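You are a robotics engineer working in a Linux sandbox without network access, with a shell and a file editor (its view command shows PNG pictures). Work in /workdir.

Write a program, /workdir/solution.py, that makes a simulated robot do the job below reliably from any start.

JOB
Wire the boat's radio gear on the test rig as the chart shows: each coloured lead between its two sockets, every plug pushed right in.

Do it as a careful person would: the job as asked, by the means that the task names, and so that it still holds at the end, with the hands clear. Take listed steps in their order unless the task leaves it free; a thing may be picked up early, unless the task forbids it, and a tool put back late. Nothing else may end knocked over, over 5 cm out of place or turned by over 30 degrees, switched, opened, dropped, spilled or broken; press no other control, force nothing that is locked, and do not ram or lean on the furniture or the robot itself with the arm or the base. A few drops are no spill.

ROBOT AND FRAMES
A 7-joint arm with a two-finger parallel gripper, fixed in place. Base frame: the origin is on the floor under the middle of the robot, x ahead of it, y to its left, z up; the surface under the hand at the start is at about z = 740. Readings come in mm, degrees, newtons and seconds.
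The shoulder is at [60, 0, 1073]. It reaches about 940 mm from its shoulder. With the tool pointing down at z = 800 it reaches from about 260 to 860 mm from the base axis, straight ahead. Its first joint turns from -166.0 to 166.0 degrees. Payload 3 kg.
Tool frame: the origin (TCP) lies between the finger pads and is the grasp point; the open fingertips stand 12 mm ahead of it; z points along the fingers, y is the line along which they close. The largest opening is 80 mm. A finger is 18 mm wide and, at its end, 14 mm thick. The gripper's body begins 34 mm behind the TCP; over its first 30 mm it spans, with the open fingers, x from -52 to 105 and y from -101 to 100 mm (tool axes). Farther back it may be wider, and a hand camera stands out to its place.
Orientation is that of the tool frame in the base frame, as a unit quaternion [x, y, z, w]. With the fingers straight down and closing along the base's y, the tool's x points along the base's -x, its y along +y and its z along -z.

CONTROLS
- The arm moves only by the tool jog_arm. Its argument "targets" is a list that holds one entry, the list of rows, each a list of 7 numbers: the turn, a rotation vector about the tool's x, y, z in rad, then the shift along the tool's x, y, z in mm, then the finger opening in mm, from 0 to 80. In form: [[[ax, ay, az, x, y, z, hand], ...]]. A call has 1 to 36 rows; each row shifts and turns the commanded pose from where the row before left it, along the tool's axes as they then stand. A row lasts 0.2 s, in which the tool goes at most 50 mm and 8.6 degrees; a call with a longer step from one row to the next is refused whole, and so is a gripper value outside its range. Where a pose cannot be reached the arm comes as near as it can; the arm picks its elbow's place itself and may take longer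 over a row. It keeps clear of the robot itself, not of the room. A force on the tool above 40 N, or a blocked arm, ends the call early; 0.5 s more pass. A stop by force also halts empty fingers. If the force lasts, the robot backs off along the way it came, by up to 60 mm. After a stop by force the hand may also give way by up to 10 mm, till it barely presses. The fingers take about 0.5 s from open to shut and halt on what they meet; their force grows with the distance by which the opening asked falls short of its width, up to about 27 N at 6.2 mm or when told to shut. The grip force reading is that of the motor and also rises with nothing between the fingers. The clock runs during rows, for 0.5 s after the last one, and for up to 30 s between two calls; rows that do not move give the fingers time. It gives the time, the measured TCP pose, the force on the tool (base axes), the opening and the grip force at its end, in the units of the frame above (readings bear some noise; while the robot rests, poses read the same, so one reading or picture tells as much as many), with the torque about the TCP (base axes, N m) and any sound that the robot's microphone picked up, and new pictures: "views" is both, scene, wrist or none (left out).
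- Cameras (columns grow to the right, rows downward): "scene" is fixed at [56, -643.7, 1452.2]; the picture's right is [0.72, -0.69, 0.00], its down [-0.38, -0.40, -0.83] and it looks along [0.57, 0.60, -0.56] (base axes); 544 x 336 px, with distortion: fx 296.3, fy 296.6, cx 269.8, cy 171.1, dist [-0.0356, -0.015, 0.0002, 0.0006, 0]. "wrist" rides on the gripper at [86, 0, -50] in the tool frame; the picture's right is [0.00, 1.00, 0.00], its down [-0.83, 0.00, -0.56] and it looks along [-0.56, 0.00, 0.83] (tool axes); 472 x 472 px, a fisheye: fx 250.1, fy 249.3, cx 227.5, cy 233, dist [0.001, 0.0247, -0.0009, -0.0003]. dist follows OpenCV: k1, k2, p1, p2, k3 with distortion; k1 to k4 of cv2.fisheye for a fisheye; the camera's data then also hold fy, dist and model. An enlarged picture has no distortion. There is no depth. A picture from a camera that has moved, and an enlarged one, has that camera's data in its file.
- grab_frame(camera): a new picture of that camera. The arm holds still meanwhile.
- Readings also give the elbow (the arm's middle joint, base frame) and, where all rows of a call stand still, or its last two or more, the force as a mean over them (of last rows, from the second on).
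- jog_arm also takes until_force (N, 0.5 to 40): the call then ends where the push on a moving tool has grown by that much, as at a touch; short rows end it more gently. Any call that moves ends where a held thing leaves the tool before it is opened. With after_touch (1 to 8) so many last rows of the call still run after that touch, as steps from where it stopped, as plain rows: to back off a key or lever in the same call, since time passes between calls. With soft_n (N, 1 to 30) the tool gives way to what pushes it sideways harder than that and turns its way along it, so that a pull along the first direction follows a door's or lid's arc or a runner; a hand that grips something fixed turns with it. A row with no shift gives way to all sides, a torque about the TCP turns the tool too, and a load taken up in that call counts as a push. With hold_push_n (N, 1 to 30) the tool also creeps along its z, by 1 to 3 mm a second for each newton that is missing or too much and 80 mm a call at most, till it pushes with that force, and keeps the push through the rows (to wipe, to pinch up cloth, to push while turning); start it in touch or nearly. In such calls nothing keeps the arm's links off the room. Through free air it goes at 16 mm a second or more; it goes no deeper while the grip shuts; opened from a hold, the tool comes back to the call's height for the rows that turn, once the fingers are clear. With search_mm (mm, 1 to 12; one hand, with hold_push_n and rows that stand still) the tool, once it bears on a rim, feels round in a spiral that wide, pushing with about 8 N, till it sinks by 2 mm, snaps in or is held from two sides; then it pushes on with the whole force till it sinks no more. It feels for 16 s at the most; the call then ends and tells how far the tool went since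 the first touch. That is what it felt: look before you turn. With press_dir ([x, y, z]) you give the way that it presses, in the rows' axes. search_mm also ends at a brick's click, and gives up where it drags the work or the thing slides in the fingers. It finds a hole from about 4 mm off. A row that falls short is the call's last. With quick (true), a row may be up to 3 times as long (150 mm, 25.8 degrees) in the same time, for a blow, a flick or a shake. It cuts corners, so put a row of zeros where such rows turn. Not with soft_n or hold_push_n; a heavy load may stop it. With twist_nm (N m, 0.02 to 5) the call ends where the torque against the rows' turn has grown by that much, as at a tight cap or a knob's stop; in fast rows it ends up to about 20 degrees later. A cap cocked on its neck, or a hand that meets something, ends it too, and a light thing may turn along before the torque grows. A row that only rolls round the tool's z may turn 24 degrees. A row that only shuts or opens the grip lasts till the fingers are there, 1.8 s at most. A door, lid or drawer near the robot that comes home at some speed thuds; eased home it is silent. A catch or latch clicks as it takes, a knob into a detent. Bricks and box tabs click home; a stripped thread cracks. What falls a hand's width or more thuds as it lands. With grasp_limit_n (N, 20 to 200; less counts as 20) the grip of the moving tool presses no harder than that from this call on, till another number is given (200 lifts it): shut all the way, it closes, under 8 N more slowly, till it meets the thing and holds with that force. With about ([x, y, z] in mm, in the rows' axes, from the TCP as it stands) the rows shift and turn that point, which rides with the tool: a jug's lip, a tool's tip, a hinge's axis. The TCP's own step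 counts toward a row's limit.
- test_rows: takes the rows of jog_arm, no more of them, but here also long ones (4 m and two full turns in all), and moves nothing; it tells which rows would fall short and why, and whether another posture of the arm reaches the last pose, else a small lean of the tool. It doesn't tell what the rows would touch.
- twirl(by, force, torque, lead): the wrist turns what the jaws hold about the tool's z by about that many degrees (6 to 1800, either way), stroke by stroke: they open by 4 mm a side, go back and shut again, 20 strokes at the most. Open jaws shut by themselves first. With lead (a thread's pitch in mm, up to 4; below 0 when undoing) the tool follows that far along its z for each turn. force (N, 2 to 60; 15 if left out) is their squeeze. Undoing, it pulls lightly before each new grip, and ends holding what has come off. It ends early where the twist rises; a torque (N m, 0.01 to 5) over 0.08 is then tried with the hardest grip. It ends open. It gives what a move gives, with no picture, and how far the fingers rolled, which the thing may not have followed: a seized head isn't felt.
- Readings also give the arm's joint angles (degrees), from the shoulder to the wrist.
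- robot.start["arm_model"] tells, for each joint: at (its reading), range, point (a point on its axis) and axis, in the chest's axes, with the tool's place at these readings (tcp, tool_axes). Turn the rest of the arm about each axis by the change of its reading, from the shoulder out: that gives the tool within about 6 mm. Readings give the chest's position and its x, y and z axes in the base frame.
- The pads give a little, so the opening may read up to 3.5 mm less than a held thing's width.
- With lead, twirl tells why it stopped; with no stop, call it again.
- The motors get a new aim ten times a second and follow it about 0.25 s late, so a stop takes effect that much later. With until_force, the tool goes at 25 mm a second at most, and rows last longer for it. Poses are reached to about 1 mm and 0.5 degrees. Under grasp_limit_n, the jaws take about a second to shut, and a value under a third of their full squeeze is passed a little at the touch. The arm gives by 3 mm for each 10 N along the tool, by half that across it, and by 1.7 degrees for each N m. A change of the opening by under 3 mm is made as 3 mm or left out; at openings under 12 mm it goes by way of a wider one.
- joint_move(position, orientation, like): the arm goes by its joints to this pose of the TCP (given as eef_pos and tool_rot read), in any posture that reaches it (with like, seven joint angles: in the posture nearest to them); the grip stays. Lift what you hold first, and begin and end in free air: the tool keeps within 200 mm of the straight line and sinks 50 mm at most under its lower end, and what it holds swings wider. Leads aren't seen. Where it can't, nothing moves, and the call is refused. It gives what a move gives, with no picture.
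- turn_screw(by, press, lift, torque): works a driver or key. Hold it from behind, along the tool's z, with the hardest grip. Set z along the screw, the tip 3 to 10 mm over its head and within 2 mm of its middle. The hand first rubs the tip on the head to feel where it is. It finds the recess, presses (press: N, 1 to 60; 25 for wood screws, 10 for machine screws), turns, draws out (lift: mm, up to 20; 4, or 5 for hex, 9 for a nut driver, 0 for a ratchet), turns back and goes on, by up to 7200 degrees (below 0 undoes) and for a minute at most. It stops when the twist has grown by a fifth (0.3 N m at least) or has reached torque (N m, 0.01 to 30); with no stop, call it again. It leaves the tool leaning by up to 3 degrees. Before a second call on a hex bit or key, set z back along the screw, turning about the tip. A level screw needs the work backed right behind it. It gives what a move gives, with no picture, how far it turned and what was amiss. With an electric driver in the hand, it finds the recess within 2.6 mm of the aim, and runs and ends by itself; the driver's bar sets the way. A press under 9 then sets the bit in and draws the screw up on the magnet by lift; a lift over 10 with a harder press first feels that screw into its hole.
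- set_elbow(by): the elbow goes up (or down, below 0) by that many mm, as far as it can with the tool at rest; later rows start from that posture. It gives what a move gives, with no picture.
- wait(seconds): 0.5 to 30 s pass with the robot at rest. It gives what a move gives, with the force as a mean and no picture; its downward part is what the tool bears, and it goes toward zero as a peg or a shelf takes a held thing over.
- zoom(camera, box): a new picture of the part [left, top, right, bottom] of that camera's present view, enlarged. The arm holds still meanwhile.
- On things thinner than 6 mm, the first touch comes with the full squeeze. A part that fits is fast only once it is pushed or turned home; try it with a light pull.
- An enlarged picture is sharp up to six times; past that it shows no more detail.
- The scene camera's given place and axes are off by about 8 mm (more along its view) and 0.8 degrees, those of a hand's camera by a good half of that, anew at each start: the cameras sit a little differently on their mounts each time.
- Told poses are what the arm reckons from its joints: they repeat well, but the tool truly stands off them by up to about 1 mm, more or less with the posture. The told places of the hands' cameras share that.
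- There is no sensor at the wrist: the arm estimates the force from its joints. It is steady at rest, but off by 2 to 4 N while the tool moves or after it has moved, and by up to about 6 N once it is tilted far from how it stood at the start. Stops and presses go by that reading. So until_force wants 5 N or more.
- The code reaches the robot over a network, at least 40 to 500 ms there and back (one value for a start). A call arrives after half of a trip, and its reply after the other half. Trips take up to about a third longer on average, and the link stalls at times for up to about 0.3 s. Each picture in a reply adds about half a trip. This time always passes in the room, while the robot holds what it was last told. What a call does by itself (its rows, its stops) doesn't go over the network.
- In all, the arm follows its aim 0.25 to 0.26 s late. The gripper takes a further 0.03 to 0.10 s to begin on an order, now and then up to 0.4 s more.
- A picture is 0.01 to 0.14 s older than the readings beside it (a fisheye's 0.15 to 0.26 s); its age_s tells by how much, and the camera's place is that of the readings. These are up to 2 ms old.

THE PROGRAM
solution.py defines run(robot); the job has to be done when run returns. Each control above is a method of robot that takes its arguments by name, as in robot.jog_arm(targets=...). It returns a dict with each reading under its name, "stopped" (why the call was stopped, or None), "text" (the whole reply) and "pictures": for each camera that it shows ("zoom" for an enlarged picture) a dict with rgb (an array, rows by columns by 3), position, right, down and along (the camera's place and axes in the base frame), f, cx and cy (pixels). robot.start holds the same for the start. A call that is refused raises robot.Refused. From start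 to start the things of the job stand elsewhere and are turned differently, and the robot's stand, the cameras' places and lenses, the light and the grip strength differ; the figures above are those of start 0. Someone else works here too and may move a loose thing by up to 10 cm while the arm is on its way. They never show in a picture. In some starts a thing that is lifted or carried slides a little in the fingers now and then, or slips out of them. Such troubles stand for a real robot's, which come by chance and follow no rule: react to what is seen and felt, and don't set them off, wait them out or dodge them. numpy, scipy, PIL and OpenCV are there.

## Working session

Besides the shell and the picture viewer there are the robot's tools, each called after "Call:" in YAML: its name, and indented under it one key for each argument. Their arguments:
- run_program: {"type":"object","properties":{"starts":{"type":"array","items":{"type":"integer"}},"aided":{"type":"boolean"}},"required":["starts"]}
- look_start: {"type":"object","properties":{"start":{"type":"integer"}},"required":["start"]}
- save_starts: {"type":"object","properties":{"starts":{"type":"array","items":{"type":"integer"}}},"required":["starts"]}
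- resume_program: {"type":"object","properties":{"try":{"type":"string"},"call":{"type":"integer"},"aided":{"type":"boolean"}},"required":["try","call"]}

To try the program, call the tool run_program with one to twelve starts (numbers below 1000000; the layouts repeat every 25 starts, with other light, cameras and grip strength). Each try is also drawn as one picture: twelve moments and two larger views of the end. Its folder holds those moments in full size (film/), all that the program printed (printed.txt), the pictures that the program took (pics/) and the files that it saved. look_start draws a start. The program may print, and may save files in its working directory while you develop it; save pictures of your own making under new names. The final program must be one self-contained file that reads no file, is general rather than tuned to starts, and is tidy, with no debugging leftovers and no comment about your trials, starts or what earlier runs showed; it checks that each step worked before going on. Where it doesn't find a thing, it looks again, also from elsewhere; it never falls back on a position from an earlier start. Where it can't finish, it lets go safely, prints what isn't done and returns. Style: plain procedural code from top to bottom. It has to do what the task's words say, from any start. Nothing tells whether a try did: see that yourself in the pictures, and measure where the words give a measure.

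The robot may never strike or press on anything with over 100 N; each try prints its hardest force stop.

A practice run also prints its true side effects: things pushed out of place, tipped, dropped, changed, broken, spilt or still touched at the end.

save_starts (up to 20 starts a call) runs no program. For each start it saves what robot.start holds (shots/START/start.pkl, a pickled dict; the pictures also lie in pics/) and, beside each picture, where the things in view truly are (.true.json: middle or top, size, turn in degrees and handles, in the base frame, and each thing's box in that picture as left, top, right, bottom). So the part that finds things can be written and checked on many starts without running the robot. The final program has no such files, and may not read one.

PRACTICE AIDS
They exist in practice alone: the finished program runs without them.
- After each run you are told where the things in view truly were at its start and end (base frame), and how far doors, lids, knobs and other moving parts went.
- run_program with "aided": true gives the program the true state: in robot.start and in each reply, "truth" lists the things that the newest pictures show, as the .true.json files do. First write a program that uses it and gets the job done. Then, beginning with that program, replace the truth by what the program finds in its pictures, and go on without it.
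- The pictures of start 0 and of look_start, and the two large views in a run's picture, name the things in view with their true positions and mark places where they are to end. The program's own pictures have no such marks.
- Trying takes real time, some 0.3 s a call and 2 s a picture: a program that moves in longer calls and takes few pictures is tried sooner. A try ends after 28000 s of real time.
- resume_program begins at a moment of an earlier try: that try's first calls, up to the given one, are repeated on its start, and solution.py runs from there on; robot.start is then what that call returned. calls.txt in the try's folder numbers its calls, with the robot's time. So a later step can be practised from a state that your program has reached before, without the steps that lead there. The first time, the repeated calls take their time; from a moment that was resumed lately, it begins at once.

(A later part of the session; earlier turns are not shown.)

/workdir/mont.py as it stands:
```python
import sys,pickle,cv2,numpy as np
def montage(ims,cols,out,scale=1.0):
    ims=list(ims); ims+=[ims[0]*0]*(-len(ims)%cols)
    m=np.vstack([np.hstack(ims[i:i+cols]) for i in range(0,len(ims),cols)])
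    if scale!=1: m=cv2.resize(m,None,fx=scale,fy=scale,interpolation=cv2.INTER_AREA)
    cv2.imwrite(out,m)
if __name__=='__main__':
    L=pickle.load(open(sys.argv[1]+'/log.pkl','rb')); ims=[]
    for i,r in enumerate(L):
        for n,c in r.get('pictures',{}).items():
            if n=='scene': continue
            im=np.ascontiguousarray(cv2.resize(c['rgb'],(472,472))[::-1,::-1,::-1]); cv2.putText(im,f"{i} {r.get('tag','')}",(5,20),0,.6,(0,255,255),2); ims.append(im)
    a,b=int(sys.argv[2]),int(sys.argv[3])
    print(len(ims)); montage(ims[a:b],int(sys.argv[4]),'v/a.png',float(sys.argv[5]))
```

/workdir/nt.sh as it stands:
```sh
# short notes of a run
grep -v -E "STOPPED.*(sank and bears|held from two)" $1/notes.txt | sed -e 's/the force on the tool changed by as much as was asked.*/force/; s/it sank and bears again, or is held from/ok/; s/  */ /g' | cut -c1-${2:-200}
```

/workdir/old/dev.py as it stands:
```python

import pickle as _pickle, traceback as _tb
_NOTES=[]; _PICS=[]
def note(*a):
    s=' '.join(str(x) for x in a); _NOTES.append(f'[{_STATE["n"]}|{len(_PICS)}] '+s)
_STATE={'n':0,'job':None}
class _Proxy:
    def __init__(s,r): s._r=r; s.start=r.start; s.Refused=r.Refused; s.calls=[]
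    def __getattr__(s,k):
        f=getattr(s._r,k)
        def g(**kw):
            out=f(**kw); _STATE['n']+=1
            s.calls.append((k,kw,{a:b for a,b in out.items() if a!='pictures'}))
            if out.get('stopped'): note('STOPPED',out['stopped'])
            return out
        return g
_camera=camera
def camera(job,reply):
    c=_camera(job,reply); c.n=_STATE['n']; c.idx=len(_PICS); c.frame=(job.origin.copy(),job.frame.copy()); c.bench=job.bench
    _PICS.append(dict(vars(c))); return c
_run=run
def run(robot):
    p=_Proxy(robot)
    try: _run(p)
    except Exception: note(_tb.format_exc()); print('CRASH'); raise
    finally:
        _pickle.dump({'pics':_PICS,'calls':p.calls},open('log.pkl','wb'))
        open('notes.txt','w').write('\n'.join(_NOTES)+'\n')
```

```bash
cd /workdir && cat src/b_see.py
```

```text
# ---------------------------------------------------------------- seeing leads

# Hue (degrees, from and to) and strength of each lead's tint against the bench, in log red/green and blue/green.
HUES = {"red": (-10, 25, 1.5), "orange": (-55, -10, 1.15), "yellow": (-100, -55, 1.2),
        "green": (-165, -105, 0.65), "blue": (76, 135, 0.8)}
PLUG_HALF = np.array([11.0, 6.5, 6.5])
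PLUG_LENGTH = 32.0
LEAD_LENGTH = 314.0
STEP = 4.0
NO_LINE = np.zeros((0, 3))


def flat_grid(xs, ys, z):
    x, y = np.meshgrid(xs, ys, indexing="ij")
    return np.stack([x, y, np.full_like(x, z, dtype=float)], -1)


def colour_maps(job, cam):
    """For each lead, how much of its colour (0 to 1) every pixel has; and where the bare bench shows."""
    if not hasattr(cam, "maps"):
        light = np.log(cv2.GaussianBlur(cam.rgb.astype(np.float32), (0, 0), 0.6) + 6.0)
        tint = np.dstack([light[..., 0] - light[..., 1], light[..., 2] - light[..., 1], light.max(2)])
        if cam.fisheye is not None and cam.place[2] > job.bench + 170:
            below = cam.place * [1, 1, 0] + flat_grid(np.arange(-40, 100, 5.0), np.arange(-100, 100, 5.0), job.bench)
            job.bench_tint = np.median(sample(cam, tint, below).reshape(-1, 3), 0)
        red, blue, bright = np.moveaxis(tint - job.bench_tint, 2, 0)
        red = red + 0.2 * bright
        hue, strength = np.degrees(np.arctan2(blue, red)), np.hypot(red, blue)
        cam.maps = {name: np.clip(strength / full, 0, 1) * np.clip(np.minimum(hue - low, high - hue) / 4 + 0.5, 0, 1)
                    for name, (low, high, full) in HUES.items()}
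        neutral = np.clip((0.34 - np.hypot(red - 0.22, blue - 0.19)) / 0.06, 0, 1)
        pale = np.clip(red + blue + 0.15 * bright, 0, None) * neutral
        width = int(0.25 * cam.focal[0]) | 1
        sheen = np.minimum(cv2.morphologyEx(cv2.blur(pale, (5, 5)), cv2.MORPH_OPEN, np.ones((width, width))), 0.3)
        cam.maps["white"] = np.clip((pale - sheen) / (0.55 - 0.7 * sheen), 0, 1)
        cam.strength = strength
        cam.bare = ((np.hypot(red - 0.02, blue - 0.03) < 0.17) & (bright > -1.2)).astype(np.float32)
    return cam.maps


def plug_edges():
    """Short pieces of the plug's rounded edges and of the sides of its sleeve, in the plug's own frame."""
    rounding, unit, pieces = 1.3, np.eye(3), []
    core = PLUG_HALF - rounding
    for k, count in enumerate((7, 4, 4)):
        for u in (unit[k - 1], -unit[k - 1]):
            for v in (unit[k - 2], -unit[k - 2]):
                pieces += [((u + v + unit[k] * t) * core, unit[k], u, v, rounding, 2 * core[k] / count)
                           for t in (np.arange(count) + 0.5) * 2 / count - 1]
    for x, radius in ((-14.0, 3.4), (-17.0, 3.0), (-20.0, 2.6), (-23.5, 1.8)):
        pieces += [(unit[0] * x, unit[0], side, side, radius, 3.0) for side in (unit[1], -unit[1])]
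    return [np.array(column) for column in zip(*pieces)]


PLUG_EDGES = plug_edges()


def outline_match(cam, colour_map, places, axes):
    """For each plug pose, how well its outline runs along the border of that colour (up to 1)."""
    points, along, face_a, face_b, radius, length = PLUG_EDGES
    sight = points - np.einsum("nji,nj->ni", axes, cam.place - places)[:, None]
    out = np.cross(along, sight / np.linalg.norm(sight, axis=2, keepdims=True))
    size = np.linalg.norm(out, axis=2) + 1e-9
    out *= (np.sign((out * (face_a + face_b)).sum(2)) / size)[..., None]
    weight = size * length * ((out * face_a).sum(2) > 0) * ((out * face_b).sum(2) > 0)
    edge = places[:, None] + (points + out * radius[:, None]) @ axes.transpose(0, 2, 1)
    out = out @ axes.transpose(0, 2, 1)
    pixel = np.linalg.norm(cam.place - places[0]) / cam.focal[0]
    step = sum(sample(cam, colour_map, edge - out * d) - sample(cam, colour_map, edge + out * d)
               for d in (1.3 * pixel, 0.6 + 1.5 * pixel, 2.6)) / 3
    return (step * weight).sum(1) / weight.sum(1)


def fit_plug(cam, colour_map, place, axes, spread, rounds=12, count=160):
    """The plug pose near a guess that best fits a picture: (place, axes, match).

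    spread gives the guess's uncertainty along the plug's axes and in yaw, pitch and roll.
    """
    spread, dice = np.array(spread, float), np.random.default_rng(0)

    def poses(change):
        turn = Rotation.from_euler("ZYX", change[:, 3:] * [1, -1, 1], degrees=True).as_matrix()
        return place + change[:, :3] @ axes.T, axes @ turn

    mean, cov = np.zeros(6), np.eye(6)
    for _ in range(rounds):
        trials = dice.multivariate_normal(mean, cov, count)
        merit = outline_match(cam, colour_map, *poses(trials * spread)) - 0.004 * (trials ** 2).sum(1)
        best = trials[np.argsort(-merit)[:count // 7]]
        mean, cov = best.mean(0), 0.2 * cov + 0.8 * (best - mean).T @ (best - mean) / len(best)
    places, turns = poses(mean[None] * spread)
    return places[0], turns[0], outline_match(cam, colour_map, places, turns)[0]


def seen_at(job, views, colour, points):
    """How much of a lead's colour the nearest of these pictures shows at a 2-D array of points."""
    centres = np.array([cam.place[:2] + [50, 0] for cam in views])
    nearest = np.linalg.norm(points[..., None, :2] - centres, axis=-1).argmin(-1)
    values = np.zeros(points.shape[:2], np.float32)
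    for k in np.unique(nearest):
        values[nearest == k] = sample(views[k], colour_maps(job, views[k])[colour], points)[nearest == k]
    return values


def covered(job, views, colours, points):
    """The share of these points at which any of the colours shows."""
    return np.mean(np.max([seen_at(job, views, colour, points) for colour in colours], 0) > 0.55)


def trace_cord(job, views, colour, start, heading, steps):
    """Follow a cord from a point on it, down to the bench and along it: its points, a STEP apart."""
    points, heading, hidden = [start], np.radians(heading), 0
    bends, ahead = np.radians(np.arange(-42, 43, 6.0)), np.array([3.0, 5.0, 7.0, 10.0, 13.0, 16.0])
    for _ in range(steps):
        fall = min((points[-1][2] - job.bench - 2.0) / 16, 0.3)
        ways = np.stack([np.cos(heading + bends), np.sin(heading + bends), np.full_like(bends, -fall)], -1)
        seen = seen_at(job, views, colour, points[-1] + ways[:, None] * ahead[:, None])
        merit = seen @ [0.2, 0.2, 0.2, 0.15, 0.15, 0.1] - 0.15 * abs(bends)
        heading += bends[merit.argmax()]
        points.append(points[-1] + STEP * ways[merit.argmax()])
        hidden = hidden + 1 if merit.max() < 0.2 else 0
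        if hidden > 6:
            break
    return np.array(points[:len(points) - hidden])


def cord_from(job, views, plug, steps):
    """A lead's points from the nose of a lying plug on."""
    body = plug.place + np.outer(PLUG_HALF[0] - np.arange(0, PLUG_LENGTH + 1, STEP), direction(plug.yaw))
    return np.r_[body[:-1], trace_cord(job, views, plug.colour, body[-1] - 3 * UP, plug.yaw + 180, steps)]


def on_bench(job, points):
    return (height_at(job, points) < job.bench + 20) & (points[..., 1] > -690) & (points[..., 1] < 260)


def plugs_in(job, cam, colour):
    """The plugs of one colour that a picture shows lying on the bench."""
    colour_map, z = colour_maps(job, cam)[colour], job.bench + PLUG_HALF[2]
    grid = cam.place * [1, 1, 0] + flat_grid(np.arange(-140, 250, 2.0), np.arange(-180, 180, 2.0), z)
    flat = sample(cam, colour_map, grid)
    blob = cv2.GaussianBlur(flat, (0, 0), 2.2) - 0.7 * cv2.blur(flat, (25, 25))
    peaks = (blob > 0.35) & (blob >= cv2.dilate(blob, np.ones((9, 9)))) & on_bench(job, grid)
    turns = np.array([turned(yaw) for yaw in range(0, 360, 12)])
    shifts = flat_grid([-3.0, 0.0, 3.0], [-3.0, 0.0, 3.0], 0.0).reshape(-1, 3)
    body = flat_grid(np.arange(-8, 9, 2.0), np.arange(-4.5, 5, 1.5), 0.0)
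    found = []
    for peak in grid[peaks][np.argsort(-blob[peaks])[:5]]:
        places, axes = peak + np.tile(shifts, (len(turns), 1)), np.repeat(turns, len(shifts), 0)
        k = outline_match(cam, colour_map, places, axes).argmax()
        fits = [fit_plug(cam, colour_map, places[k], axes[k] @ turned(flip), [2.5, 1.5, 0, 8, 0, 0], 5, 70)
                for flip in (0, 180)]
        place, axes, match = max(fits, key=lambda fit: fit[2])
        filled = np.mean(sample(cam, colour_map, place + body @ axes.T) > 0.6)
        plug = SimpleNamespace(colour=colour, place=place, yaw=heading_of(axes[:, 0]), match=match * filled)
        if match > 0.4 and filled > 0.55:
            plug.match *= 1.0 if len(cord_from(job, [cam], plug, 10)) > 14 else 0.6
            found.append(plug)
    return found


def longest_cord(job, views, colour):
    """The longest line of a colour on the bench, for a lead whose plugs can't be made out."""
    grid = flat_grid(np.arange(-440, 40, 2.0), np.arange(-690, 260, 2.0), job.bench + 2)
    flat = seen_at(job, views, colour, grid)
    ridge = cv2.GaussianBlur(flat, (0, 0), 0.8) - cv2.blur(flat, (9, 9))
    peaks = (ridge > 0.3) & (ridge >= cv2.dilate(ridge, np.ones((21, 21)))) & on_bench(job, grid)
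    headings = np.arange(0, 180, 10)
    star = np.array([np.outer(np.arange(-12, 13, 2.0), direction(heading)) for heading in headings])
    lines = [NO_LINE]
    for seed in grid[peaks][np.argsort(-ridge[peaks])[:10]]:
        heading = headings[seen_at(job, views, colour, seed + star).mean(1).argmax()]
        one_way = trace_cord(job, views, colour, seed, heading, int(LEAD_LENGTH / STEP))
        other_way = trace_cord(job, views, colour, seed, heading + 180, int(LEAD_LENGTH / STEP) - len(one_way))
        lines.append(np.r_[one_way[:0:-1], other_way])
    return max(lines, key=lambda line: on_bench(job, line).sum())


# ---------------------------------------------------------------- room for the hand

MAP_X, MAP_Y = np.arange(-460, 200, 4.0), np.arange(-860, 400, 4.0)
# The rig's own shape, as blocks: x from and to, y from and to, height over the bench.
RIG_BLOCKS = [(-4, 100, -575, 40, 10), (1, 90, -570, 28, 45), (20, 80, -470, -115, 56),
              (16, 70, -570, -475, 76), (45, 100, -420, -365, 115)]


def map_obstacles(job, views):
    """Chart how high things may stand round the rig: space is free where the bench shows through it."""
    clear = []
    for cam in views:
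        colour_maps(job, cam)
        bulky = cv2.morphologyEx(1 - cam.bare, cv2.MORPH_OPEN, np.ones((3, 3)))
        leads = cv2.dilate((np.max(list(cam.maps.values()), 0) > 0.6).astype(np.float32), np.ones((3, 3)))
        solid = cv2.morphologyEx(cv2.morphologyEx(bulky, cv2.MORPH_CLOSE, np.ones((3, 3))), cv2.MORPH_OPEN, np.ones((25, 25)))
        clear.append(1 - np.maximum(solid, bulky * (1 - leads)))
    rise = np.full((len(MAP_X), len(MAP_Y)), 400.0)
    for z in np.arange(150, -1, -5.0):
        grid = flat_grid(MAP_X, MAP_Y, job.bench + z)
        rise[np.any([sample(cam, image, grid) > 0.9 for cam, image in zip(views, clear)], 0)] = z
    rise = cv2.morphologyEx(rise, cv2.MORPH_OPEN, np.ones((3, 3)))
    x, y, _ = np.moveaxis(flat_grid(MAP_X, MAP_Y, 0.0), 2, 0)
    rise[(x > -30) & (x < 125) & (y > -595) & (y < 60)] = 0
    rise = cv2.dilate(1.25 * rise, np.ones((4, 4)))
    for x0, x1, y0, y1, top in RIG_BLOCKS:
        rise[(x >= x0) & (x <= x1) & (y >= y0) & (y <= y1)] = top
    job.relief = job.bench + rise


def height_at(job, points):
    i = np.clip(np.rint((points[..., 0] - MAP_X[0]) / 4), 0, len(MAP_X) - 1).astype(int)
    j = np.clip(np.rint((points[..., 1] - MAP_Y[0]) / 4), 0, len(MAP_Y) - 1).astype(int)
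    return job.relief[i, j]


def hand_points():
    """Points on the underside of the hand's body and of its two cameras, in the tool's frame."""
    body = [(x, y, z) for y in np.linspace(-101, 101, 35) for x, z in
            ((-21, -34), (-10, -34), (0, -34), (10, -34), (21, -34), (-25, -55), (25, -55), (-29, -80), (29, -80))]
    cameras = [(x, y, z) for y in (-18, -9, 0, 9, 18) for x, z in
               ((-52, -46), (-41, -46), (-30, -46), (80, -58), (95, -49), (107, -68))]
    return np.array(body + cameras, float)


HAND = hand_points()


def finger_points(opening):
    return np.array([(x, side * (opening / 2 + y), z) for x in (-9, 0, 9) for side in (-1, 1)
                     for y, z in ((0, 12), (7, 12), (14, 12), (25, -22))], float)


def clearance(job, pose, opening):
    """The least height of the hand over the bench and over what stands on it (fingertips may be at the bench)."""
    place, axes = pose
    body, fingers = place + HAND @ axes.T, place + finger_points(opening) @ axes.T
    under = height_at(job, fingers)
    return min((body[:, 2] - np.maximum(height_at(job, body), job.bench + 12)).min(),
               np.where(under > job.bench + 6, fingers[:, 2] - under, 99.0).min())


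def can_take(job, pose, opening):
    """True if the arm reaches a pose, the wrist turns that far, and the hand has room there."""
    yaw = heading_of(-pose[1][:, 0])
    turns = abs(yaw) < 165 and abs(yaw - heading_of(pose[0] - shoulder(job))) < 140
    return turns and stretch(job, pose) < MAX_STRETCH and clearance(job, pose, opening) > 3.0


def shifted(pose, x=0.0, y=0.0, z=0.0):
    return pose[0] + [x, y, z], pose[1]


def way_to(job, goal, height):
    """Poses that take the hand up to at least this height over the bench, across and down to a goal."""
    here = job.aim
    turn = Rotation.from_matrix(here[1].T @ goal[1]).as_rotvec()
    for z in job.bench + np.arange(height, 260, 15):
        a, b = shifted(here, z=max(z - here[0][2], 0)), shifted(goal, z=max(z - goal[0][2], 0))
        across = [(a[0] + t * (b[0] - a[0]), here[1] @ Rotation.from_rotvec(t * turn).as_matrix()) for t in np.linspace(0, 1, 40)]
        if min(clearance(job, pose, job.opening) for pose in across) > 6.0:
            break
    way = [pose for pose, end in ((a, here), (b, goal)) if pose[0][2] > end[0][2] + 0.5]
    return way + [goal]


def within_reach(job, pose):
    """A pose for looking, drawn toward the robot if it is too far off."""
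    inward = (shoulder(job) - pose[0]) * [1, 1, 0]
    while stretch(job, pose) > MAX_STRETCH - 6:
        pose = shifted(pose, *(5 * inward / np.linalg.norm(inward)))
    return pose


# ---------------------------------------------------------------- surveying the bench

def look_down(job, spots):
    """Pictures from high over these spots of the bench, taken from the nearer end of their list."""
    if abs(spots[-1][1] - job.aim[0][1]) < abs(spots[0][1] - job.aim[0][1]):
        spots = spots[::-1]
    poses = [within_reach(job, (np.array([x, y, job.bench + 190]), tool_axes(0, -10))) for x, y in spots]
    if job.aim[0][2] < job.bench + 100:
        move(job, shifted(job.aim, z=job.bench + 110 - job.aim[0][2]))
    return [view_from(job, pose, opening=80) for pose in poses]


def seat_of(job, socket):
    """Where the middle of a plug is once it is right in."""
    return np.array([-PLUG_HALF[0], SOCKET_Y[socket], job.socket_z])


def looks_plugged(job, views, socket):
    cam = min(views, key=lambda cam: np.linalg.norm(cam.place - seat_of(job, socket)))
    place, _, match = fit_plug(cam, colour_maps(job, cam)[COLOUR_AT[socket]], seat_of(job, socket), np.eye(3),
                               [3, 1, 0, 2, 0, 3], 5, 70)
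    note("plugged", socket, (place - seat_of(job, socket))[:2].round(1), round(match, 2), quiet=match > 0.45 and place[0] > -17)
    return match > 0.4 and place[0] > -PLUG_HALF[0] - 6.0


def loose_plugs(job, views, colour, filled):
    """The plugs of a lead that are in no socket, from left to right."""
    taken = [cam.place + (seat_of(job, k) - cam.place) * (cam.place[2] - job.bench - PLUG_HALF[2]) / (cam.place[2] - job.socket_z)
             for k in filled for cam in views]
    loose = []
    for plug in sorted((p for cam in views for p in plugs_in(job, cam, colour)), key=lambda p: -p.match):
        if plug.match > 0.36 and all(np.linalg.norm(plug.place - other) > 12 for other in taken):
            loose.append(plug)
            taken.append(plug.place)
    return sorted(loose[:2 - len(filled)], key=lambda p: -p.place[1])


def find_lead(job, views, colour):
    """A lead that isn't done: its empty sockets, loose plugs, and points along it with their distance from a loose end."""
    filled = [k for k in CHART[colour] if k in job.seats]
    plugs = loose_plugs(job, views, colour, filled)
    steps = int((LEAD_LENGTH - PLUG_LENGTH) / STEP)
    lines = sorted((cord_from(job, views, plug, steps) for plug in plugs), key=len, reverse=True) + [NO_LINE] * 2
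    rest = lines[1][:int(LEAD_LENGTH / STEP) + 1 - len(lines[0])][::-1]
    cord = np.r_[lines[0], rest]
    arc = np.r_[STEP * np.arange(len(lines[0])), LEAD_LENGTH - STEP * np.arange(len(rest))[::-1]]
    if filled:
        sleeve = np.array([-PLUG_LENGTH, SOCKET_Y[filled[0]], job.socket_z])
        line = trace_cord(job, views, colour, sleeve, 180, steps)[::-1]
        if len(line) > 55 or not plugs:
            cord, arc = line, LEAD_LENGTH - PLUG_LENGTH - STEP * np.arange(len(line))[::-1]
    elif len(cord) < 55:
        line = longest_cord(job, views, colour)
        if len(line) > max(len(cord), 25):
            cord, arc = line, LEAD_LENGTH / 2 + STEP * (np.arange(len(line)) - len(line) / 2)
    return SimpleNamespace(colour=colour, filled=filled, empty=[k for k in CHART[colour] if k not in filled],
                           plugs=plugs, cord=cord, arc=arc)


def lies_under(job, views, lead, other):
    """True if, where two leads' lines meet, it is the other lead's colour that shows."""
    a, b = (cv2.resize(each.cord, None, fx=1, fy=STEP) for each in (lead, other))
    i, j = np.nonzero(np.linalg.norm(a[:, None, :2] - b[:, :2], axis=2) < 1.5)
    if not len(i):
        return False
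    cam = min(views, key=lambda cam: np.linalg.norm(cam.place - a[i[0]]))
    light = np.log(cam.rgb.astype(np.float32) + 6.0)
    tint = light - light.mean(2, keepdims=True)
    shown = sample(cam, tint, ((a[i] + b[j]) / 2)[None])[0].mean(0)
    own, others = (np.linalg.norm(np.median(sample(cam, tint, line[None])[0], 0) - shown) for line in (a, b))
    note("cross", lead.colour, other.colour, len(i), round(own, 2), round(others, 2), quiet=own < others)
    return others < own


def zoom_on(job, point, half):
    """An enlarged picture of what lies within half (mm) of a point."""
    (place, axes), lens = tool_pose(job), job.lens
    same = lens.tool[0] + lens.tool[1] @ axes.T @ (point - place)
    size = np.clip(half * lens.focal[0] / np.linalg.norm(same - lens.place), 40, 150)
    corner = np.clip(project(lens, same) - size, 0, np.array(lens.rgb.shape[1::-1]) - 2 * size - 1)
    return camera(job, job.robot.zoom(camera="wrist", box=[int(v) for v in (*corner, *(corner + 2 * size))]))
```

```bash
cd /workdir && cat src/c_do.py; cat src/dev.py; cat build.sh
```

```text
# ---------------------------------------------------------------- plugging in

OPENING = 22.0


def plug_grip(job, plug, pitch, roll, depth):
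    """The tool pose that takes a lying plug's body from the sides, with the fingertips depth over the bench."""
    frame = turned(plug.yaw, 0, roll)
    axes = frame @ tool_axes(0, pitch)
    place = plug.place - frame[:, 0] * (12 * np.sin(np.radians(pitch)) + 9 * np.cos(np.radians(pitch)) - 7.5)
    lowest = (place + finger_points(OPENING) @ axes.T)[:, 2].min()
    return place + frame[:, 2] * (job.bench + depth - lowest) / frame[2, 2], axes


def seat_pose(job, held, socket):
    """A tool pose with room for the hand at which a held plug (place, axes in the tool's frame) is right in, or None."""
    for roll in (0, 6, -6, 11, -11):
        axes = turned(0, 0, roll) @ held[1].T
        seat = seat_of(job, socket) - axes @ held[0], axes
        if all(can_take(job, shifted(seat, x), OPENING) for x in (-18, -8, 2)):
            return seat
    return None


def plan_grip(job, plug, socket, depth=1.0):
    """Tool poses (at the plug, at the socket) for a grip that suits both, or None."""
    for roll in (0, 7, -7, 14, -14):
        for pitch in (10, 6, 14, 18, 22, 2):
            grip = plug_grip(job, plug, pitch, roll, depth)
            held = grip[1].T @ (plug.place - grip[0]), tool_axes(0, pitch).T
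            seat = can_take(job, grip, OPENING) and seat_pose(job, held, socket)
            if seat:
                return grip, seat
    return None


def missed_near(job, colour, point, within):
    return sum(np.linalg.norm(miss[:2] - point[:2]) < within for miss in job.misses[colour])


def can_pick(job, plug, socket):
    return not missed_near(job, plug.colour, plug.place, 8) and plan_grip(job, plug, socket) is not None


def holds_plug(job):
    return 9.0 < job.reading["finger_gap"] < 15.0


def land(job, pose):
    """Come down to a pose from a little over it, stopping at a touch. Gives how far off the pose the tool ends."""
    move(job, *(shifted(pose, z=z) for z in (5, 3, 2, 1, 0)), step=4, rest=1, until_force=9)
    return tool_pose(job)[0] - pose[0]


def let_go(job, opening=OPENING):
    move(job, opening=opening, rest=3, pressing=True)
    move(job, shifted(job.aim, -3, z=36), step=12)


def pick_up(job, plug, socket):
    """Look closely at a plug and take it. Gives the tool's poses at the plug and for its socket, or None."""
    hover = within_reach(job, shifted(plan_grip(job, plug, socket)[0], z=60))
    move(job, *way_to(job, hover, 70), opening=OPENING, rest=2)
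    cam = zoom_on(job, plug.place, 42)
    place, axes, match = fit_plug(cam, colour_maps(job, cam)[plug.colour], plug.place, turned(plug.yaw),
                                  [3, 3, 0.6, 8, 3, 4], 14, 200)
    note("close", plug.colour, (place - plug.place).round(1), Rotation.from_matrix(axes).as_euler("ZYX", degrees=True).round(0), round(plug.yaw), round(match, 2))
    plug = SimpleNamespace(colour=plug.colour, place=place, yaw=heading_of(axes[:, 0]))
    beside = place + flat_grid(np.arange(-14, 10, 1.0), np.r_[-28:-9, 10:29.0], -4.5) @ turned(plug.yaw).T
    top = place + flat_grid(np.arange(-9, 10, 1.0), np.arange(-4, 5, 1.0), 6.5) @ turned(plug.yaw).T
    cords_beside = covered(job, [cam], CHART, beside) > 0.02
    cord_on_top = cords_beside and covered(job, [cam], [colour for colour in CHART if colour != plug.colour], top) > 0.12
    plan = plan_grip(job, plug, socket, 4.2 if cords_beside else 1.0)
    # Plugged cords stand off the bench near their sockets, and a fingertip on one would lever its plug out.
    if match < 0.42 or plan is None or cord_on_top or (cords_beside and place[0] > -100 and job.seats):
        note("no pick", plan is None, cord_on_top, cords_beside)
        return None
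    grip, seat = plan
    move(job, *way_to(job, shifted(grip, z=22), 38), step=25)
    off = land(job, grip)
    if np.linalg.norm(off) < 2.5:
        move(job, opening=0.0, rest=4)
    note("grip", cords_beside, off.round(1), job.reading["finger_gap"], job.reading["finger_force"], "stretch", round(stretch(job, grip)), Rotation.from_matrix(grip[1] @ tool_axes(0)).as_euler("ZYX", degrees=True).round(0))
    if not holds_plug(job):
        let_go(job)
        return None
    return grip, shifted(seat, off @ direction(plug.yaw), z=off[2])


def push_in(job, seat, **search):
    """Push the held plug along its pin. Gives how far short of its seat it ends, 0 if it was heard to snap in."""
    move(job, rest=5, pressing=True, hold_push_n=28, press_dir=[float(v) for v in job.aim[1][0]], **search)
    job.aim = tool_pose(job)
    note("push", (seat[0] - job.aim[0]).round(1), job.heard, job.reading["finger_gap"], job.reading.get("the tool went since the first touch"), str(job.reading["stopped"])[17:60], "stretch", round(stretch(job, seat)))
    return 0.0 if "snap" in job.heard else abs(seat[0][0] - job.aim[0][0])


def insert(job, seat):
    """From just before its socket, feel for the hole with the held plug and push it home. True if it went in."""
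    for width in (5, 9):
        short = push_in(job, seat, search_mm=width)
        found = short < 7.5
        if found and short > 0.0 and holds_plug(job):
            short = push_in(job, seat)
        if short < 1.5 or not holds_plug(job):
            break
        move(job, shifted(job.aim, seat[0][0] - 17 - job.aim[0][0]), step=3, rest=1)
        move(job, shifted(seat, -17), step=3, rest=1)
        if found:
            break
    return short < 1.5 and holds_plug(job)


def plug_in(job, plug, socket):
    """Take a loose plug to its socket; if it won't go in, lay it back. True if it is in."""
    poses = pick_up(job, plug, socket)
    if poses is None:
        job.misses[plug.colour].append(plug.place)
        return False
    grip, seat = poses
    way = way_to(job, shifted(seat, -65, z=28), 55) + [shifted(seat, -17, z=28), shifted(seat, -17)]
    arrived = move(job, *way, step=20, rest=1, until_force=14)
    if arrived and holds_plug(job) and insert(job, seat):
        job.seats[socket] = job.aim
        let_go(job)
        return check_socket(job, socket)
    note("failed", arrived, job.reading["finger_gap"])
    if holds_plug(job):
        move(job, *way_to(job, shifted(grip, z=4), 55), step=20, until_force=12)
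    let_go(job)
    return False


def gap_at(job, socket):
    """How far a plug's body stands off its socket's face, or None if no plug is seen in that socket."""
    home = seat_of(job, socket)
    move(job, *way_to(job, within_reach(job, (home + [5, 0, 80], tool_axes(0, 5))), 100), opening=OPENING, rest=2)
    cam = zoom_on(job, home, 32)
    place, _, match = fit_plug(cam, colour_maps(job, cam)[COLOUR_AT[socket]], home, np.eye(3), [3, 1, 0.1, 2, 1, 6], 14, 200)
    back = np.arange(-5.0, 12.0, 0.1)
    underside = flat_grid(-2 * PLUG_HALF[0] - back, place[1] + np.arange(-9, 9, 0.2), home[2] - PLUG_HALF[2] + 0.5)
    seen = sample(cam, cam.strength, underside)
    width = 0.2 * (seen > 0.5 * np.median(seen[:20, 30:60])).sum(1)
    gap = back[0] + 0.1 * (width > 10.5).sum()
    note("gap", socket, round(gap, 1), (place - home).round(1), round(match, 2))
    return gap if match > 0.33 and gap < 9.0 and abs(place[1] - home[1]) < 3.0 else None


def check_socket(job, socket):
    """See that a plug is right in, and push it home again if it stands proud. True if it is right in."""
    gap = gap_at(job, socket)
    for _ in range(2):
        if gap is None or gap < 1.2:
            break
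        seat = job.seats[socket]
        move(job, *way_to(job, shifted(seat, -gap, z=25), 60))
        if np.linalg.norm(land(job, shifted(seat, -gap))) < 2.5:
            move(job, opening=0.0, rest=4)
        if holds_plug(job):
            push_in(job, seat)
        let_go(job)
        gap = gap_at(job, socket)
    if gap is None:
        del job.seats[socket]
    return gap is not None and gap < 2.0


# ---------------------------------------------------------------- laying a lead out by its cord

CORD_OPENING = 18.0
LANE_X = -162.0


def free_lane(job, leads, lead):
    """The y nearest to its sockets at which a loose lead can lie behind the plugged ones and clear of the others."""
    lanes = np.arange(130, -620, -10.0)
    x, y, _ = np.vstack([NO_LINE] + [other.cord for other in leads if other is not lead]).T
    crowd = np.clip((np.where(x > LANE_X - 65, 85, 65) - abs(y - lanes[:, None])) / 20, 0, 1) @ (x < LANE_X + 20)
    ground = flat_grid(LANE_X - np.arange(-10, 180, 4.0), np.arange(-70, 71, 4.0), 0.0)
    blocked = np.array([np.mean(height_at(job, ground + [0, lane, 0]) > job.bench + 12) for lane in lanes])
    wanted = SOCKET_Y[lead.empty].mean() + 15 * job.moves[lead.colour] * (-1) ** job.moves[lead.colour]
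    return lanes[np.argmin(abs(lanes - wanted) / 100 + 0.3 * crowd + 200 * blocked)]


def plan_lay(job, leads, lead, i):
    """For a grip at a cord's point i: the heading and length of what will hang, the turn to give it, and where its tip is to lie."""
    along = heading_of(lead.cord[i - 3] - lead.cord[i + 3])
    if not lead.filled:
        toward = along + 90 * np.sign((lead.cord.mean(0) - lead.cord[i] + [3, 0, 0]) @ direction(along + 90))
        length = LEAD_LENGTH / 2 - 7 + abs(lead.arc[i] - LEAD_LENGTH / 2)
        return toward, length, wrap(-toward), np.array([LANE_X, free_lane(job, leads, lead), 0.0])
    anchor = SOCKET_Y[lead.filled[0]]
    side = np.sign(SOCKET_Y[lead.empty[0]] - anchor)
    heading = side * (70, 40, 90)[job.moves[lead.colour] % 3]
    others = np.vstack([np.zeros((1, 3))] + [other.cord for other in leads if other is not lead])
    tips = [np.array([x, anchor + side * y, 0.0]) for x in (-170, -150) for y in (95, 60, 120, 25)]
    room = [min(np.linalg.norm((others - tip + 20 * direction(heading))[:, :2], axis=1).min(), 40)
            - 10 * missed_near(job, lead.colour, tip, 40) for tip in tips]
    bend = wrap(lead.plugs[0].yaw - along) if lead.plugs else 0.0
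    return along + bend / 2, lead.arc[i] + 5, wrap(heading - along - bend), tips[np.argmax(room)]


def cord_grips(job, views, lead):
    """The points at which a cord can be taken, best first: at its middle, or near the loose end of a plugged lead."""
    best = 60.0 if lead.filled else LEAD_LENGTH / 2
    pads = flat_grid(np.arange(-10, 11, 2.0), np.r_[-24:-5:2, 6:25:2.0], 0.0)
    costs = {}
    for i in range(3, len(lead.cord) - 3):
        if PLUG_LENGTH + 12 < lead.arc[i] < best + 85:
            point = lead.cord[i]
            clutter = covered(job, views, CHART, point + pads @ turned(heading_of(lead.cord[i + 3] - lead.cord[i - 3])).T)
            costs[i] = (abs(lead.arc[i] - best) / 12 + clutter * (150 if point[0] > -100 and job.seats else 50)
                        + 4 * missed_near(job, lead.colour, point, 15))
    return sorted(costs, key=costs.get)


def cord_route(job, leads, lead, i, flip):
    """Tool poses that take a cord at its point i, lift the loose part off the bench and trail it down again."""
    toward, length, turn, tip = plan_lay(job, leads, lead, i)
    yaw = wrap(heading_of(lead.cord[i - 3] - lead.cord[i + 3]) + flip)
    low = job.bench + 12.8
    grip = np.array([*lead.cord[i][:2], low])
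    up = grip + (length + 30) * UP + (0.0 if lead.filled else 0.45 * length) * direction(toward)
    up[0] = min(up[0], max(grip[0], -75))
    places = [up] + [tip - back * length * direction(toward + turn) + (low + 4 + high * length) * UP for back, high in
                     ((0, 1.15), (0.07, 0.92), (0.3, 0.72), (0.7, 0.32), (0.92, 0.12), (1, 0))]
    if lead.filled:
        sleeve = np.array([-PLUG_LENGTH, SOCKET_Y[lead.filled[0]], low + SOCKET_RISE])
        slack = 0.9 * (LEAD_LENGTH - PLUG_LENGTH - lead.arc[i])
        places = [sleeve + (place - sleeve) * min(slack / np.linalg.norm(place - sleeve), 1) for place in places]
        places[-1][2] = low + 4
    route = [(grip, tool_axes(yaw)), within_reach(job, (places[0], tool_axes(yaw)))]
    route += [(place, tool_axes(yaw + turn)) for place in places[1:]]
    fits = abs(yaw + turn) < 180 and all(can_take(job, pose, CORD_OPENING) for pose in route)
    return route if fits else None


def holds_cord(job):
    return 1.0 < job.reading["finger_gap"] < 5.0


def take_cord(job, colour, grip):
    """Look closely at a cord and pinch it. True if it is held."""
    move(job, *way_to(job, within_reach(job, shifted(grip, z=55)), 65), opening=CORD_OPENING, rest=2)
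    point = np.array([*grip[0][:2], job.bench + 2])
    cam = zoom_on(job, point, 42)
    aside = np.arange(-6, 6.1, 0.5)
    seen = seen_at(job, [cam], colour, point + flat_grid(np.arange(-6, 7.0), aside, 0.0) @ grip[1].T).mean(0)
    note("cord", colour, point.round(), round(heading_of(-grip[1][:, 0])), round(seen.max(), 2), round(np.average(aside, weights=seen ** 4 + 1e-9), 1))
    if seen.max() < 0.4:
        return False
    grip = shifted(grip, *(grip[1][:, 1] * np.average(aside, weights=seen ** 4)))
    move(job, shifted(grip, z=20), step=25)
    off = land(job, grip)
    if np.linalg.norm(off) < 5.0:
        move(job, opening=0.0, rest=4)
    note("pinch", off.round(1), job.reading["finger_gap"])
    if not holds_cord(job):
        let_go(job, CORD_OPENING)
    return holds_cord(job)


def lay_out(job, views, leads, lead):
    """Lay a lead's loose plugs where they are easy to take and out of the way of other cords. True if it was moved."""
    routes = (cord_route(job, leads, lead, i, flip) for i in cord_grips(job, views, lead) for flip in (0, 180))
    route = next((route for route in routes if route), None)
    if route is None:
        note("no route", lead.colour)
        return False
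    if not take_cord(job, lead.colour, route[0]):
        job.misses[lead.colour].append(route[0][0])
        return False
    carried = (move(job, route[1], step=15, until_force=10) and holds_cord(job)
               and move(job, *route[2:-2], step=15, **({"until_force": 10} if lead.filled else {})) and holds_cord(job))
    note("lay", carried, job.reading["finger_gap"], route[-1][0].round(), round(heading_of(-route[-1][1][:, 0])))
    if carried:
        move(job, *route[-2:], step=10, until_force=10)
        job.misses[lead.colour].clear()
        job.moves[lead.colour] += 1
    elif holds_cord(job):
        move(job, (np.array([*route[0][0][:2], job.bench + 20]), job.aim[1]), step=15, until_force=12)
        job.misses[lead.colour].append(route[0][0])
    let_go(job, CORD_OPENING)
    return carried


# ---------------------------------------------------------------- choosing the next step

def first_plug(job, lead):
    """(plug, socket) to do next for a lead, or None if its plugs can't be taken as they lie."""
    if len(lead.plugs) < len(lead.empty):
        return None
    pairs = list(zip(lead.plugs, lead.empty))
    # The plug that opens the cord's loop goes first, so that the cord is never crossed over itself.
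    if SOCKET_Y[lead.empty].mean() < np.mean([plug.place[1] for plug in lead.plugs]):
        pairs.reverse()
    return pairs[0] if can_pick(job, *pairs[0]) else None


def off_lane(lead):
    """How far a lead lies to the side of its sockets."""
    return abs(lead.cord[:, 1].mean() - SOCKET_Y[lead.empty].mean())


def to_lay_out(job, views, leads, lead):
    """The loose leads to lay out before this one is plugged in, the topmost first."""
    loose = [other for other in leads if not other.filled and job.moves[other.colour] < 3 and job.setbacks[other.colour] < 4]
    span = np.r_[SOCKET_Y[lead.empty], [plug.place[1] for plug in lead.plugs]]
    wanted = [other for other in loose if other is not lead and
              ((other.cord[:, 0] > LANE_X + 15) & (other.cord[:, 1] > span.min() - 45) & (other.cord[:, 1] < span.max() + 45)).any()]
    better_lane = off_lane(lead) > 100 and abs(free_lane(job, leads, lead) - SOCKET_Y[lead.empty].mean()) < off_lane(lead) - 50
    if not first_plug(job, lead) or (job.moves[lead.colour] < 3 and (lead.cord[:, 0].max() > LANE_X + 35 or better_lane)):
        wanted.append(lead)
    for below in wanted + [lead]:
        for other in loose:
            if other is not below and lies_under(job, views, below, other):
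                wanted = [other] + [each for each in wanted if each is not other]
    return wanted


def next_step(job, views, leads):
    """Plug in one plug, or lay out one lead. A half-plugged lead is finished before another is begun."""
    plans = []
    for lead in leads:
        if lead.filled:
            wanted, cost = [] if first_plug(job, lead) else [lead], -10.0
        else:
            wanted = to_lay_out(job, views, leads, lead)
            cost = len(wanted) + off_lane(lead) / 150
        plans.append((cost + 3.0 * max(job.setbacks[lead.colour] - 2, 0), lead, wanted))
    _, lead, wanted = min(plans, key=lambda plan: plan[0])
    note("PLAN", " ".join(f"{l.colour[0]}{c:.1f}:{''.join(w.colour[0] for w in ws)}" for c, l, ws in plans))
    if wanted:
        lead = wanted[0]
        progress = lay_out(job, views, leads, lead) and job.moves[lead.colour] < 4
    else:
        progress = plug_in(job, *first_plug(job, lead))
    if not progress:
        job.setbacks[lead.colour] += 1
        note("SETBACK", lead.colour)


# ---------------------------------------------------------------- the job

NEAR_ROW = [(-135, 60), (-135, -145), (-135, -350), (-135, -555)]
FAR_ROW = [(-270, 120), (-270, -120), (-270, -360), (-270, -600)]


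def survey(job, views):
    """The pictures used and the leads that are not done yet, looking from further back if one isn't fully seen."""
    for socket in [k for k in job.seats if not looks_plugged(job, views, k)]:
        check_socket(job, socket)
    colours = [colour for colour, sockets in CHART.items() if not job.seats.keys() >= set(sockets) and job.setbacks[colour] < 12]
    leads = [find_lead(job, views, colour) for colour in colours]
    if any(len(lead.cord) < 55 and len(lead.plugs) < len(lead.empty) for lead in leads):
        views = views + look_down(job, FAR_ROW)
        leads = [find_lead(job, views, colour) for colour in colours]
    note("SCENE", sorted(job.seats), " ".join(l.colour[0] + str(len(l.cord)) + "".join(f"({p.place[0]:.0f},{p.place[1]:.0f},{p.yaw:.0f}|{p.match:.2f})" for p in l.plugs) for l in leads))
    for lead in leads:
        job.setbacks[lead.colour] += len(lead.cord) < 8
    return views, leads


def wire(job):
    """Survey and take a step, over and over, till every lead is plugged in or given up."""
    for _ in range(80):
        views, leads = survey(job, look_down(job, NEAR_ROW))
        if not leads:
            return
        seen = [lead for lead in leads if len(lead.cord) >= 8]
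        if seen:
            next_step(job, views, seen)


def run(robot):
    job = new_job(robot)
    if not any(find_rig(job) and measure_rig(job) for _ in range(3)):
        print("Not done: the rig's sockets were not found, so no lead is plugged in.")
        return
    views = look_down(job, NEAR_ROW) + look_down(job, FAR_ROW)
    job.lens = views[0]
    map_obstacles(job, views)
    for _ in range(3):
        wire(job)
        plugged = sorted(job.seats)
        right_in = [socket for socket in plugged if check_socket(job, socket)]
        if len(job.seats) == len(plugged):
            break
    move(job, *way_to(job, (np.array([-260, SOCKET_Y[5], job.bench + 200]), tool_axes(0)), 120), opening=80)
    for socket, colour in sorted(COLOUR_AT.items()):
        if socket not in right_in:
            print(f"Not done: the {colour} lead is not right in the {SOCKET_NAMES[socket]} socket.")
    print("setbacks", sum(job.setbacks.values()), "moves", sum(job.moves.values()))

import pickle as _pickle, traceback as _tb
_NOTES=[]; _PICS=[]
def note(*a,quiet=False):
    if quiet: return
    s=' '.join(str(x) for x in a); _NOTES.append(f'[{_STATE["n"]}|{len(_PICS)}] '+s)
_STATE={'n':0,'job':None}
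class _Proxy:
    def __init__(s,r): s._r=r; s.start=r.start; s.Refused=r.Refused; s.calls=[]
    def __getattr__(s,k):
        f=getattr(s._r,k)
        def g(**kw):
            out=f(**kw); _STATE['n']+=1
            s.calls.append((k,kw,{a:b for a,b in out.items() if a!='pictures'}))
            if out.get('stopped'): note('STOPPED',out['stopped'])
            return out
        return g
_camera=camera
def camera(job,reply):
    c=_camera(job,reply); c.n=_STATE['n']; c.idx=len(_PICS); c.frame=(job.origin.copy(),job.frame.copy()); c.bench=job.bench
    _PICS.append(dict(vars(c))); return c
_run=run
def run(robot):
    p=_Proxy(robot)
    try: _run(p)
    except Exception: note(_tb.format_exc()); print('CRASH'); raise
    finally:
        _pickle.dump({'pics':_PICS,'calls':p.calls},open('log.pkl','wb'))
        open('notes.txt','w').write('\n'.join(_NOTES)+'\n')
cd /workdir; cat src/a_base.py src/b_see.py src/c_do.py src/dev.py > solution.py; python3 -m pyflakes solution.py 2>/dev/null; python3 -c "import solution"
```

```bash
cd /workdir && sh nt.sh runs/012_start6 220 | sed -n '/\[240/,$p' | head -90; ls runs/012_start6; cat an.py; cat rv.py; cat dv.py
```

```text
calls.txt
film
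film.png
log.pkl
notes.txt
pics
printed.txt
solution.py
# anomalies of runs
import sys,re,numpy as np
for d in sys.argv[1:]:
    L=[re.sub(' +',' ',l.strip()) for l in open(d+'/notes.txt')]
    out=[];gaps=[]
    for i,l in enumerate(L):
        w=l.split(' ')
        if len(w)<2: out.append(l); continue
        k=w[1]
        if k=='gap': gaps.append(float(w[3]))
        bad=(k=='STOPPED' and 'sank' not in l and 'as much as was asked' not in l) or k in('no','failed','SETBACK','Traceback','plugged') or (k=='push' and 'snap' not in l) or (k=='gap' and not -1.2<float(w[3])<1.2) or (k=='lay' and 'False' in l) or not l.startswith('[')
        if k=='SETBACK' and L[i-1].split(' ')[1] in('grip','pinch','cord'): out.append(L[i-1][:75])
        if bad: out.append(l.replace('STOPPED stopped in ','')[:85])
    print('==',d,L[0][L[0].index('rig'):][:40],'| final gaps',gaps[-12:]); print('\n'.join('  '+o for o in out))
# montage of the surveys of a run:  python3 rv.py run_dir first last cols
from dv import *
P,C=load(sys.argv[1]); ims=[];run=[]
for c in P[8:]:
    if c.fisheye is not None and c.place[2]>980 and -250<c.place[0]<-190 and abs(c.axes[2,2]+.91)<.02:
        run.append(c)
        if len(run)==4: ims.append(ortho(run,txt=str(c.n),X=(-370,30),g=2)); run=[]
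a,b=int(sys.argv[2]),int(sys.argv[3]); print(len(ims))
montage(ims[a:b],int(sys.argv[4]) if len(sys.argv)>4 else 3,'v/a.png',1)
import pickle,glob,sys,numpy as np,cv2
from types import SimpleNamespace
from mont import montage
def load(d):
    L=pickle.load(open(d+'/log.pkl','rb'))
    return [SimpleNamespace(**p) for p in L['pics']],L['calls']
def flip(rgb,txt='',size=472):
    im=np.ascontiguousarray(cv2.resize(rgb,(size,size))[::-1,::-1,::-1]); cv2.putText(im,txt,(5,20),0,.6,(0,255,255),2); return im
def ortho(cams,z=742,g=1.5,txt='',X=(-400,60),Y=(-700,250)):
    import solution as S
    grid=S.flat_grid(np.arange(X[1],X[0],-g),np.arange(Y[1],Y[0],-g),z)
    cen=np.array([c.place[:2]+[50,0] for c in cams]); near=np.linalg.norm(grid[...,None,:2]-cen,axis=-1).argmin(-1)
    im=np.zeros(grid.shape[:2]+(3,),np.uint8)
    for k,c in enumerate(cams): im[near==k]=S.sample(c,c.rgb,grid)[near==k]
    im=np.ascontiguousarray(im[...,::-1]); cv2.putText(im,txt,(5,im.shape[0]-8),0,.6,(0,255,255),2); return im
def opx(p,g=1.5,X=(-400,60),Y=(-700,250)): return int((Y[1]-p[1])/g),int((X[1]-p[0])/g)
```

```bash
cd /workdir && grep -n "" runs/012_start6/notes.txt | sed -n '85,135p' | cut -c1-230
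```

```text
85:[108|51] gap 8 0.3 [ 0.2 -0.   0. ] 0.77
86:[112|55] SCENE [7, 8, 10] r79(-67,13,-22|0.77)(-104,-33,-19|0.76) y79(-114,130,32|0.59)(-85,87,32|0.70) w79(-119,-194,7|0.78)(-111,-245,12|0.78) o79(-61,-141,28|0.76)(-36,-186,26|0.72) g71(-164,-503,-80|0.66)
87:[112|55] cross orange white 9 0.92 0.07
88:[112|55] cross red yellow 21 1.01 0.38
89:[112|55] cross red yellow 21 1.01 0.38
90:[112|55] cross red yellow 21 1.01 0.38
91:[112|55] cross orange white 9 0.92 0.07
92:[112|55] cross orange white 9 0.92 0.07
93:[112|55] cross orange white 9 0.92 0.07
94:[112|55] cross orange white 9 0.92 0.07
95:[112|55] PLAN r4.6:ywor y5.3:wyro w2.2:wo o3.1:wo g-10.0:
96:[114|56] close green [-0.1 -0.4 -0.2] [-80.  -3.  -1.] -80 0.75
97:[117|56] grip False [-0.2  0.1 -0.1] 12.2 28.5 stretch 516 [-80. -10.   0.]
98:[119|56] STOPPED stopped in row 5: it sank and bears again, or is held from two sides; the commanded pose is now the measured one
99:[119|56] push [ 0.4 -0.9  0.2] snap 12.2 [4.8, 5.0, 0.4]  it sank and bears again, or is held from t stretch 649
100:[123|57] gap 11 0.9 [-0.5  0.  -0. ] 0.78
101:[127|61] SCENE [7, 8, 10, 11] r79(-67,13,-25|0.76)(-105,-33,-22|0.76) y79(-115,128,33|0.61)(-86,85,33|0.69) w79(-119,-195,7|0.77)(-111,-245,12|0.78) o79(-62,-141,27|0.74)(-36,-187,26|0.71)
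102:[127|61] cross orange white 7 0.9 0.06
103:[127|61] cross red yellow 22 0.95 0.27
104:[127|61] cross red yellow 22 0.95 0.27
105:[127|61] cross red yellow 22 0.95 0.27
106:[127|61] cross orange white 7 0.9 0.06
107:[127|61] cross orange white 7 0.9 0.06
108:[127|61] cross orange white 7 0.9 0.06
109:[127|61] cross orange white 7 0.9 0.06
110:[127|61] PLAN r4.6:ywor y5.3:wyro w2.2:wo o3.1:wo
111:[129|62] cord white [-249. -232.  743.] 88 1.0 1.5
112:[132|62] pinch [ 0.2  0.1 -0.3] 2.8
113:[134|62] lay True 2.4 [-313. -330.  758.] 90
114:[142|66] SCENE [7, 8, 10, 11] r79(-67,13,-22|0.77)(-104,-33,-21|0.76) y79(-114,129,33|0.60)(-85,86,32|0.69) w79(-184,-311,-8|0.80)(-182,-391,-14|0.81) o79(-61,-140,28|0.73)(-36,-186,26|0.71)
115:[142|66] cross red yellow 23 0.91 0.17
116:[142|66] cross red yellow 23 0.91 0.17
117:[142|66] cross red yellow 23 0.91 0.17
118:[142|66] PLAN r3.6:yor y4.3:yro w1.5:o o2.1:o
119:[144|67] cord orange [-168. -223.  743.] 110 1.0 1.2
120:[147|67] pinch [0.5 0.  0.6] 2.8
121:[149|67] lay True 2.8 [-313. -480.  758.] 90
122:[157|71] SCENE [7, 8, 10, 11] r79(-67,13,-22|0.77)(-104,-33,-19|0.76) y79(-114,128,33|0.61)(-85,86,32|0.69) w79(-184,-312,-8|0.79)(-182,-391,-13|0.81) o79(-187,-463,-15|0.68)(-181,-519,-7|0.65)
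123:[157|71] cross red yellow 21 0.92 0.22
124:[157|71] cross red yellow 21 0.92 0.22
125:[157|71] cross red yellow 21 0.92 0.22
126:[157|71] PLAN r2.6:yr y3.3:yr w0.5: o0.8:
127:[159|72] close white [0.  0.5 0.4] [-9. -4.  1.] -8 0.69
128:[162|72] grip False [0.5 0.1 0.6] 12.2 29.0 stretch 463 [ -9. -10.   0.]
129:[164|72] STOPPED stopped in row 5: it sank and bears again, or is held from two sides; the commanded pose is now the measured one
130:[164|72] push [ 0.3 -0.7 -0.7] snap 12.2 [5.1, 5.2, 0.5]  it sank and bears again, or is held from t stretch 640
131:[168|73] gap 4 -0.4 [-1.   0.3  0. ] 0.72
132:[172|77] SCENE [4, 7, 8, 10, 11] r79(-68,12,-23|0.77)(-104,-33,-21|0.76) y79(-114,128,33|0.61)(-85,86,32|0.69) w71(-173,-380,-94|0.78) o79(-187,-463,-16|0.68)(-180,-519,-6|0.64)
133:[172|77] cross red yellow 19 0.89 0.13
134:[172|77] cross red yellow 19 0.89 0.13
135:[172|77] cross red yellow 19 0.89 0.13
```

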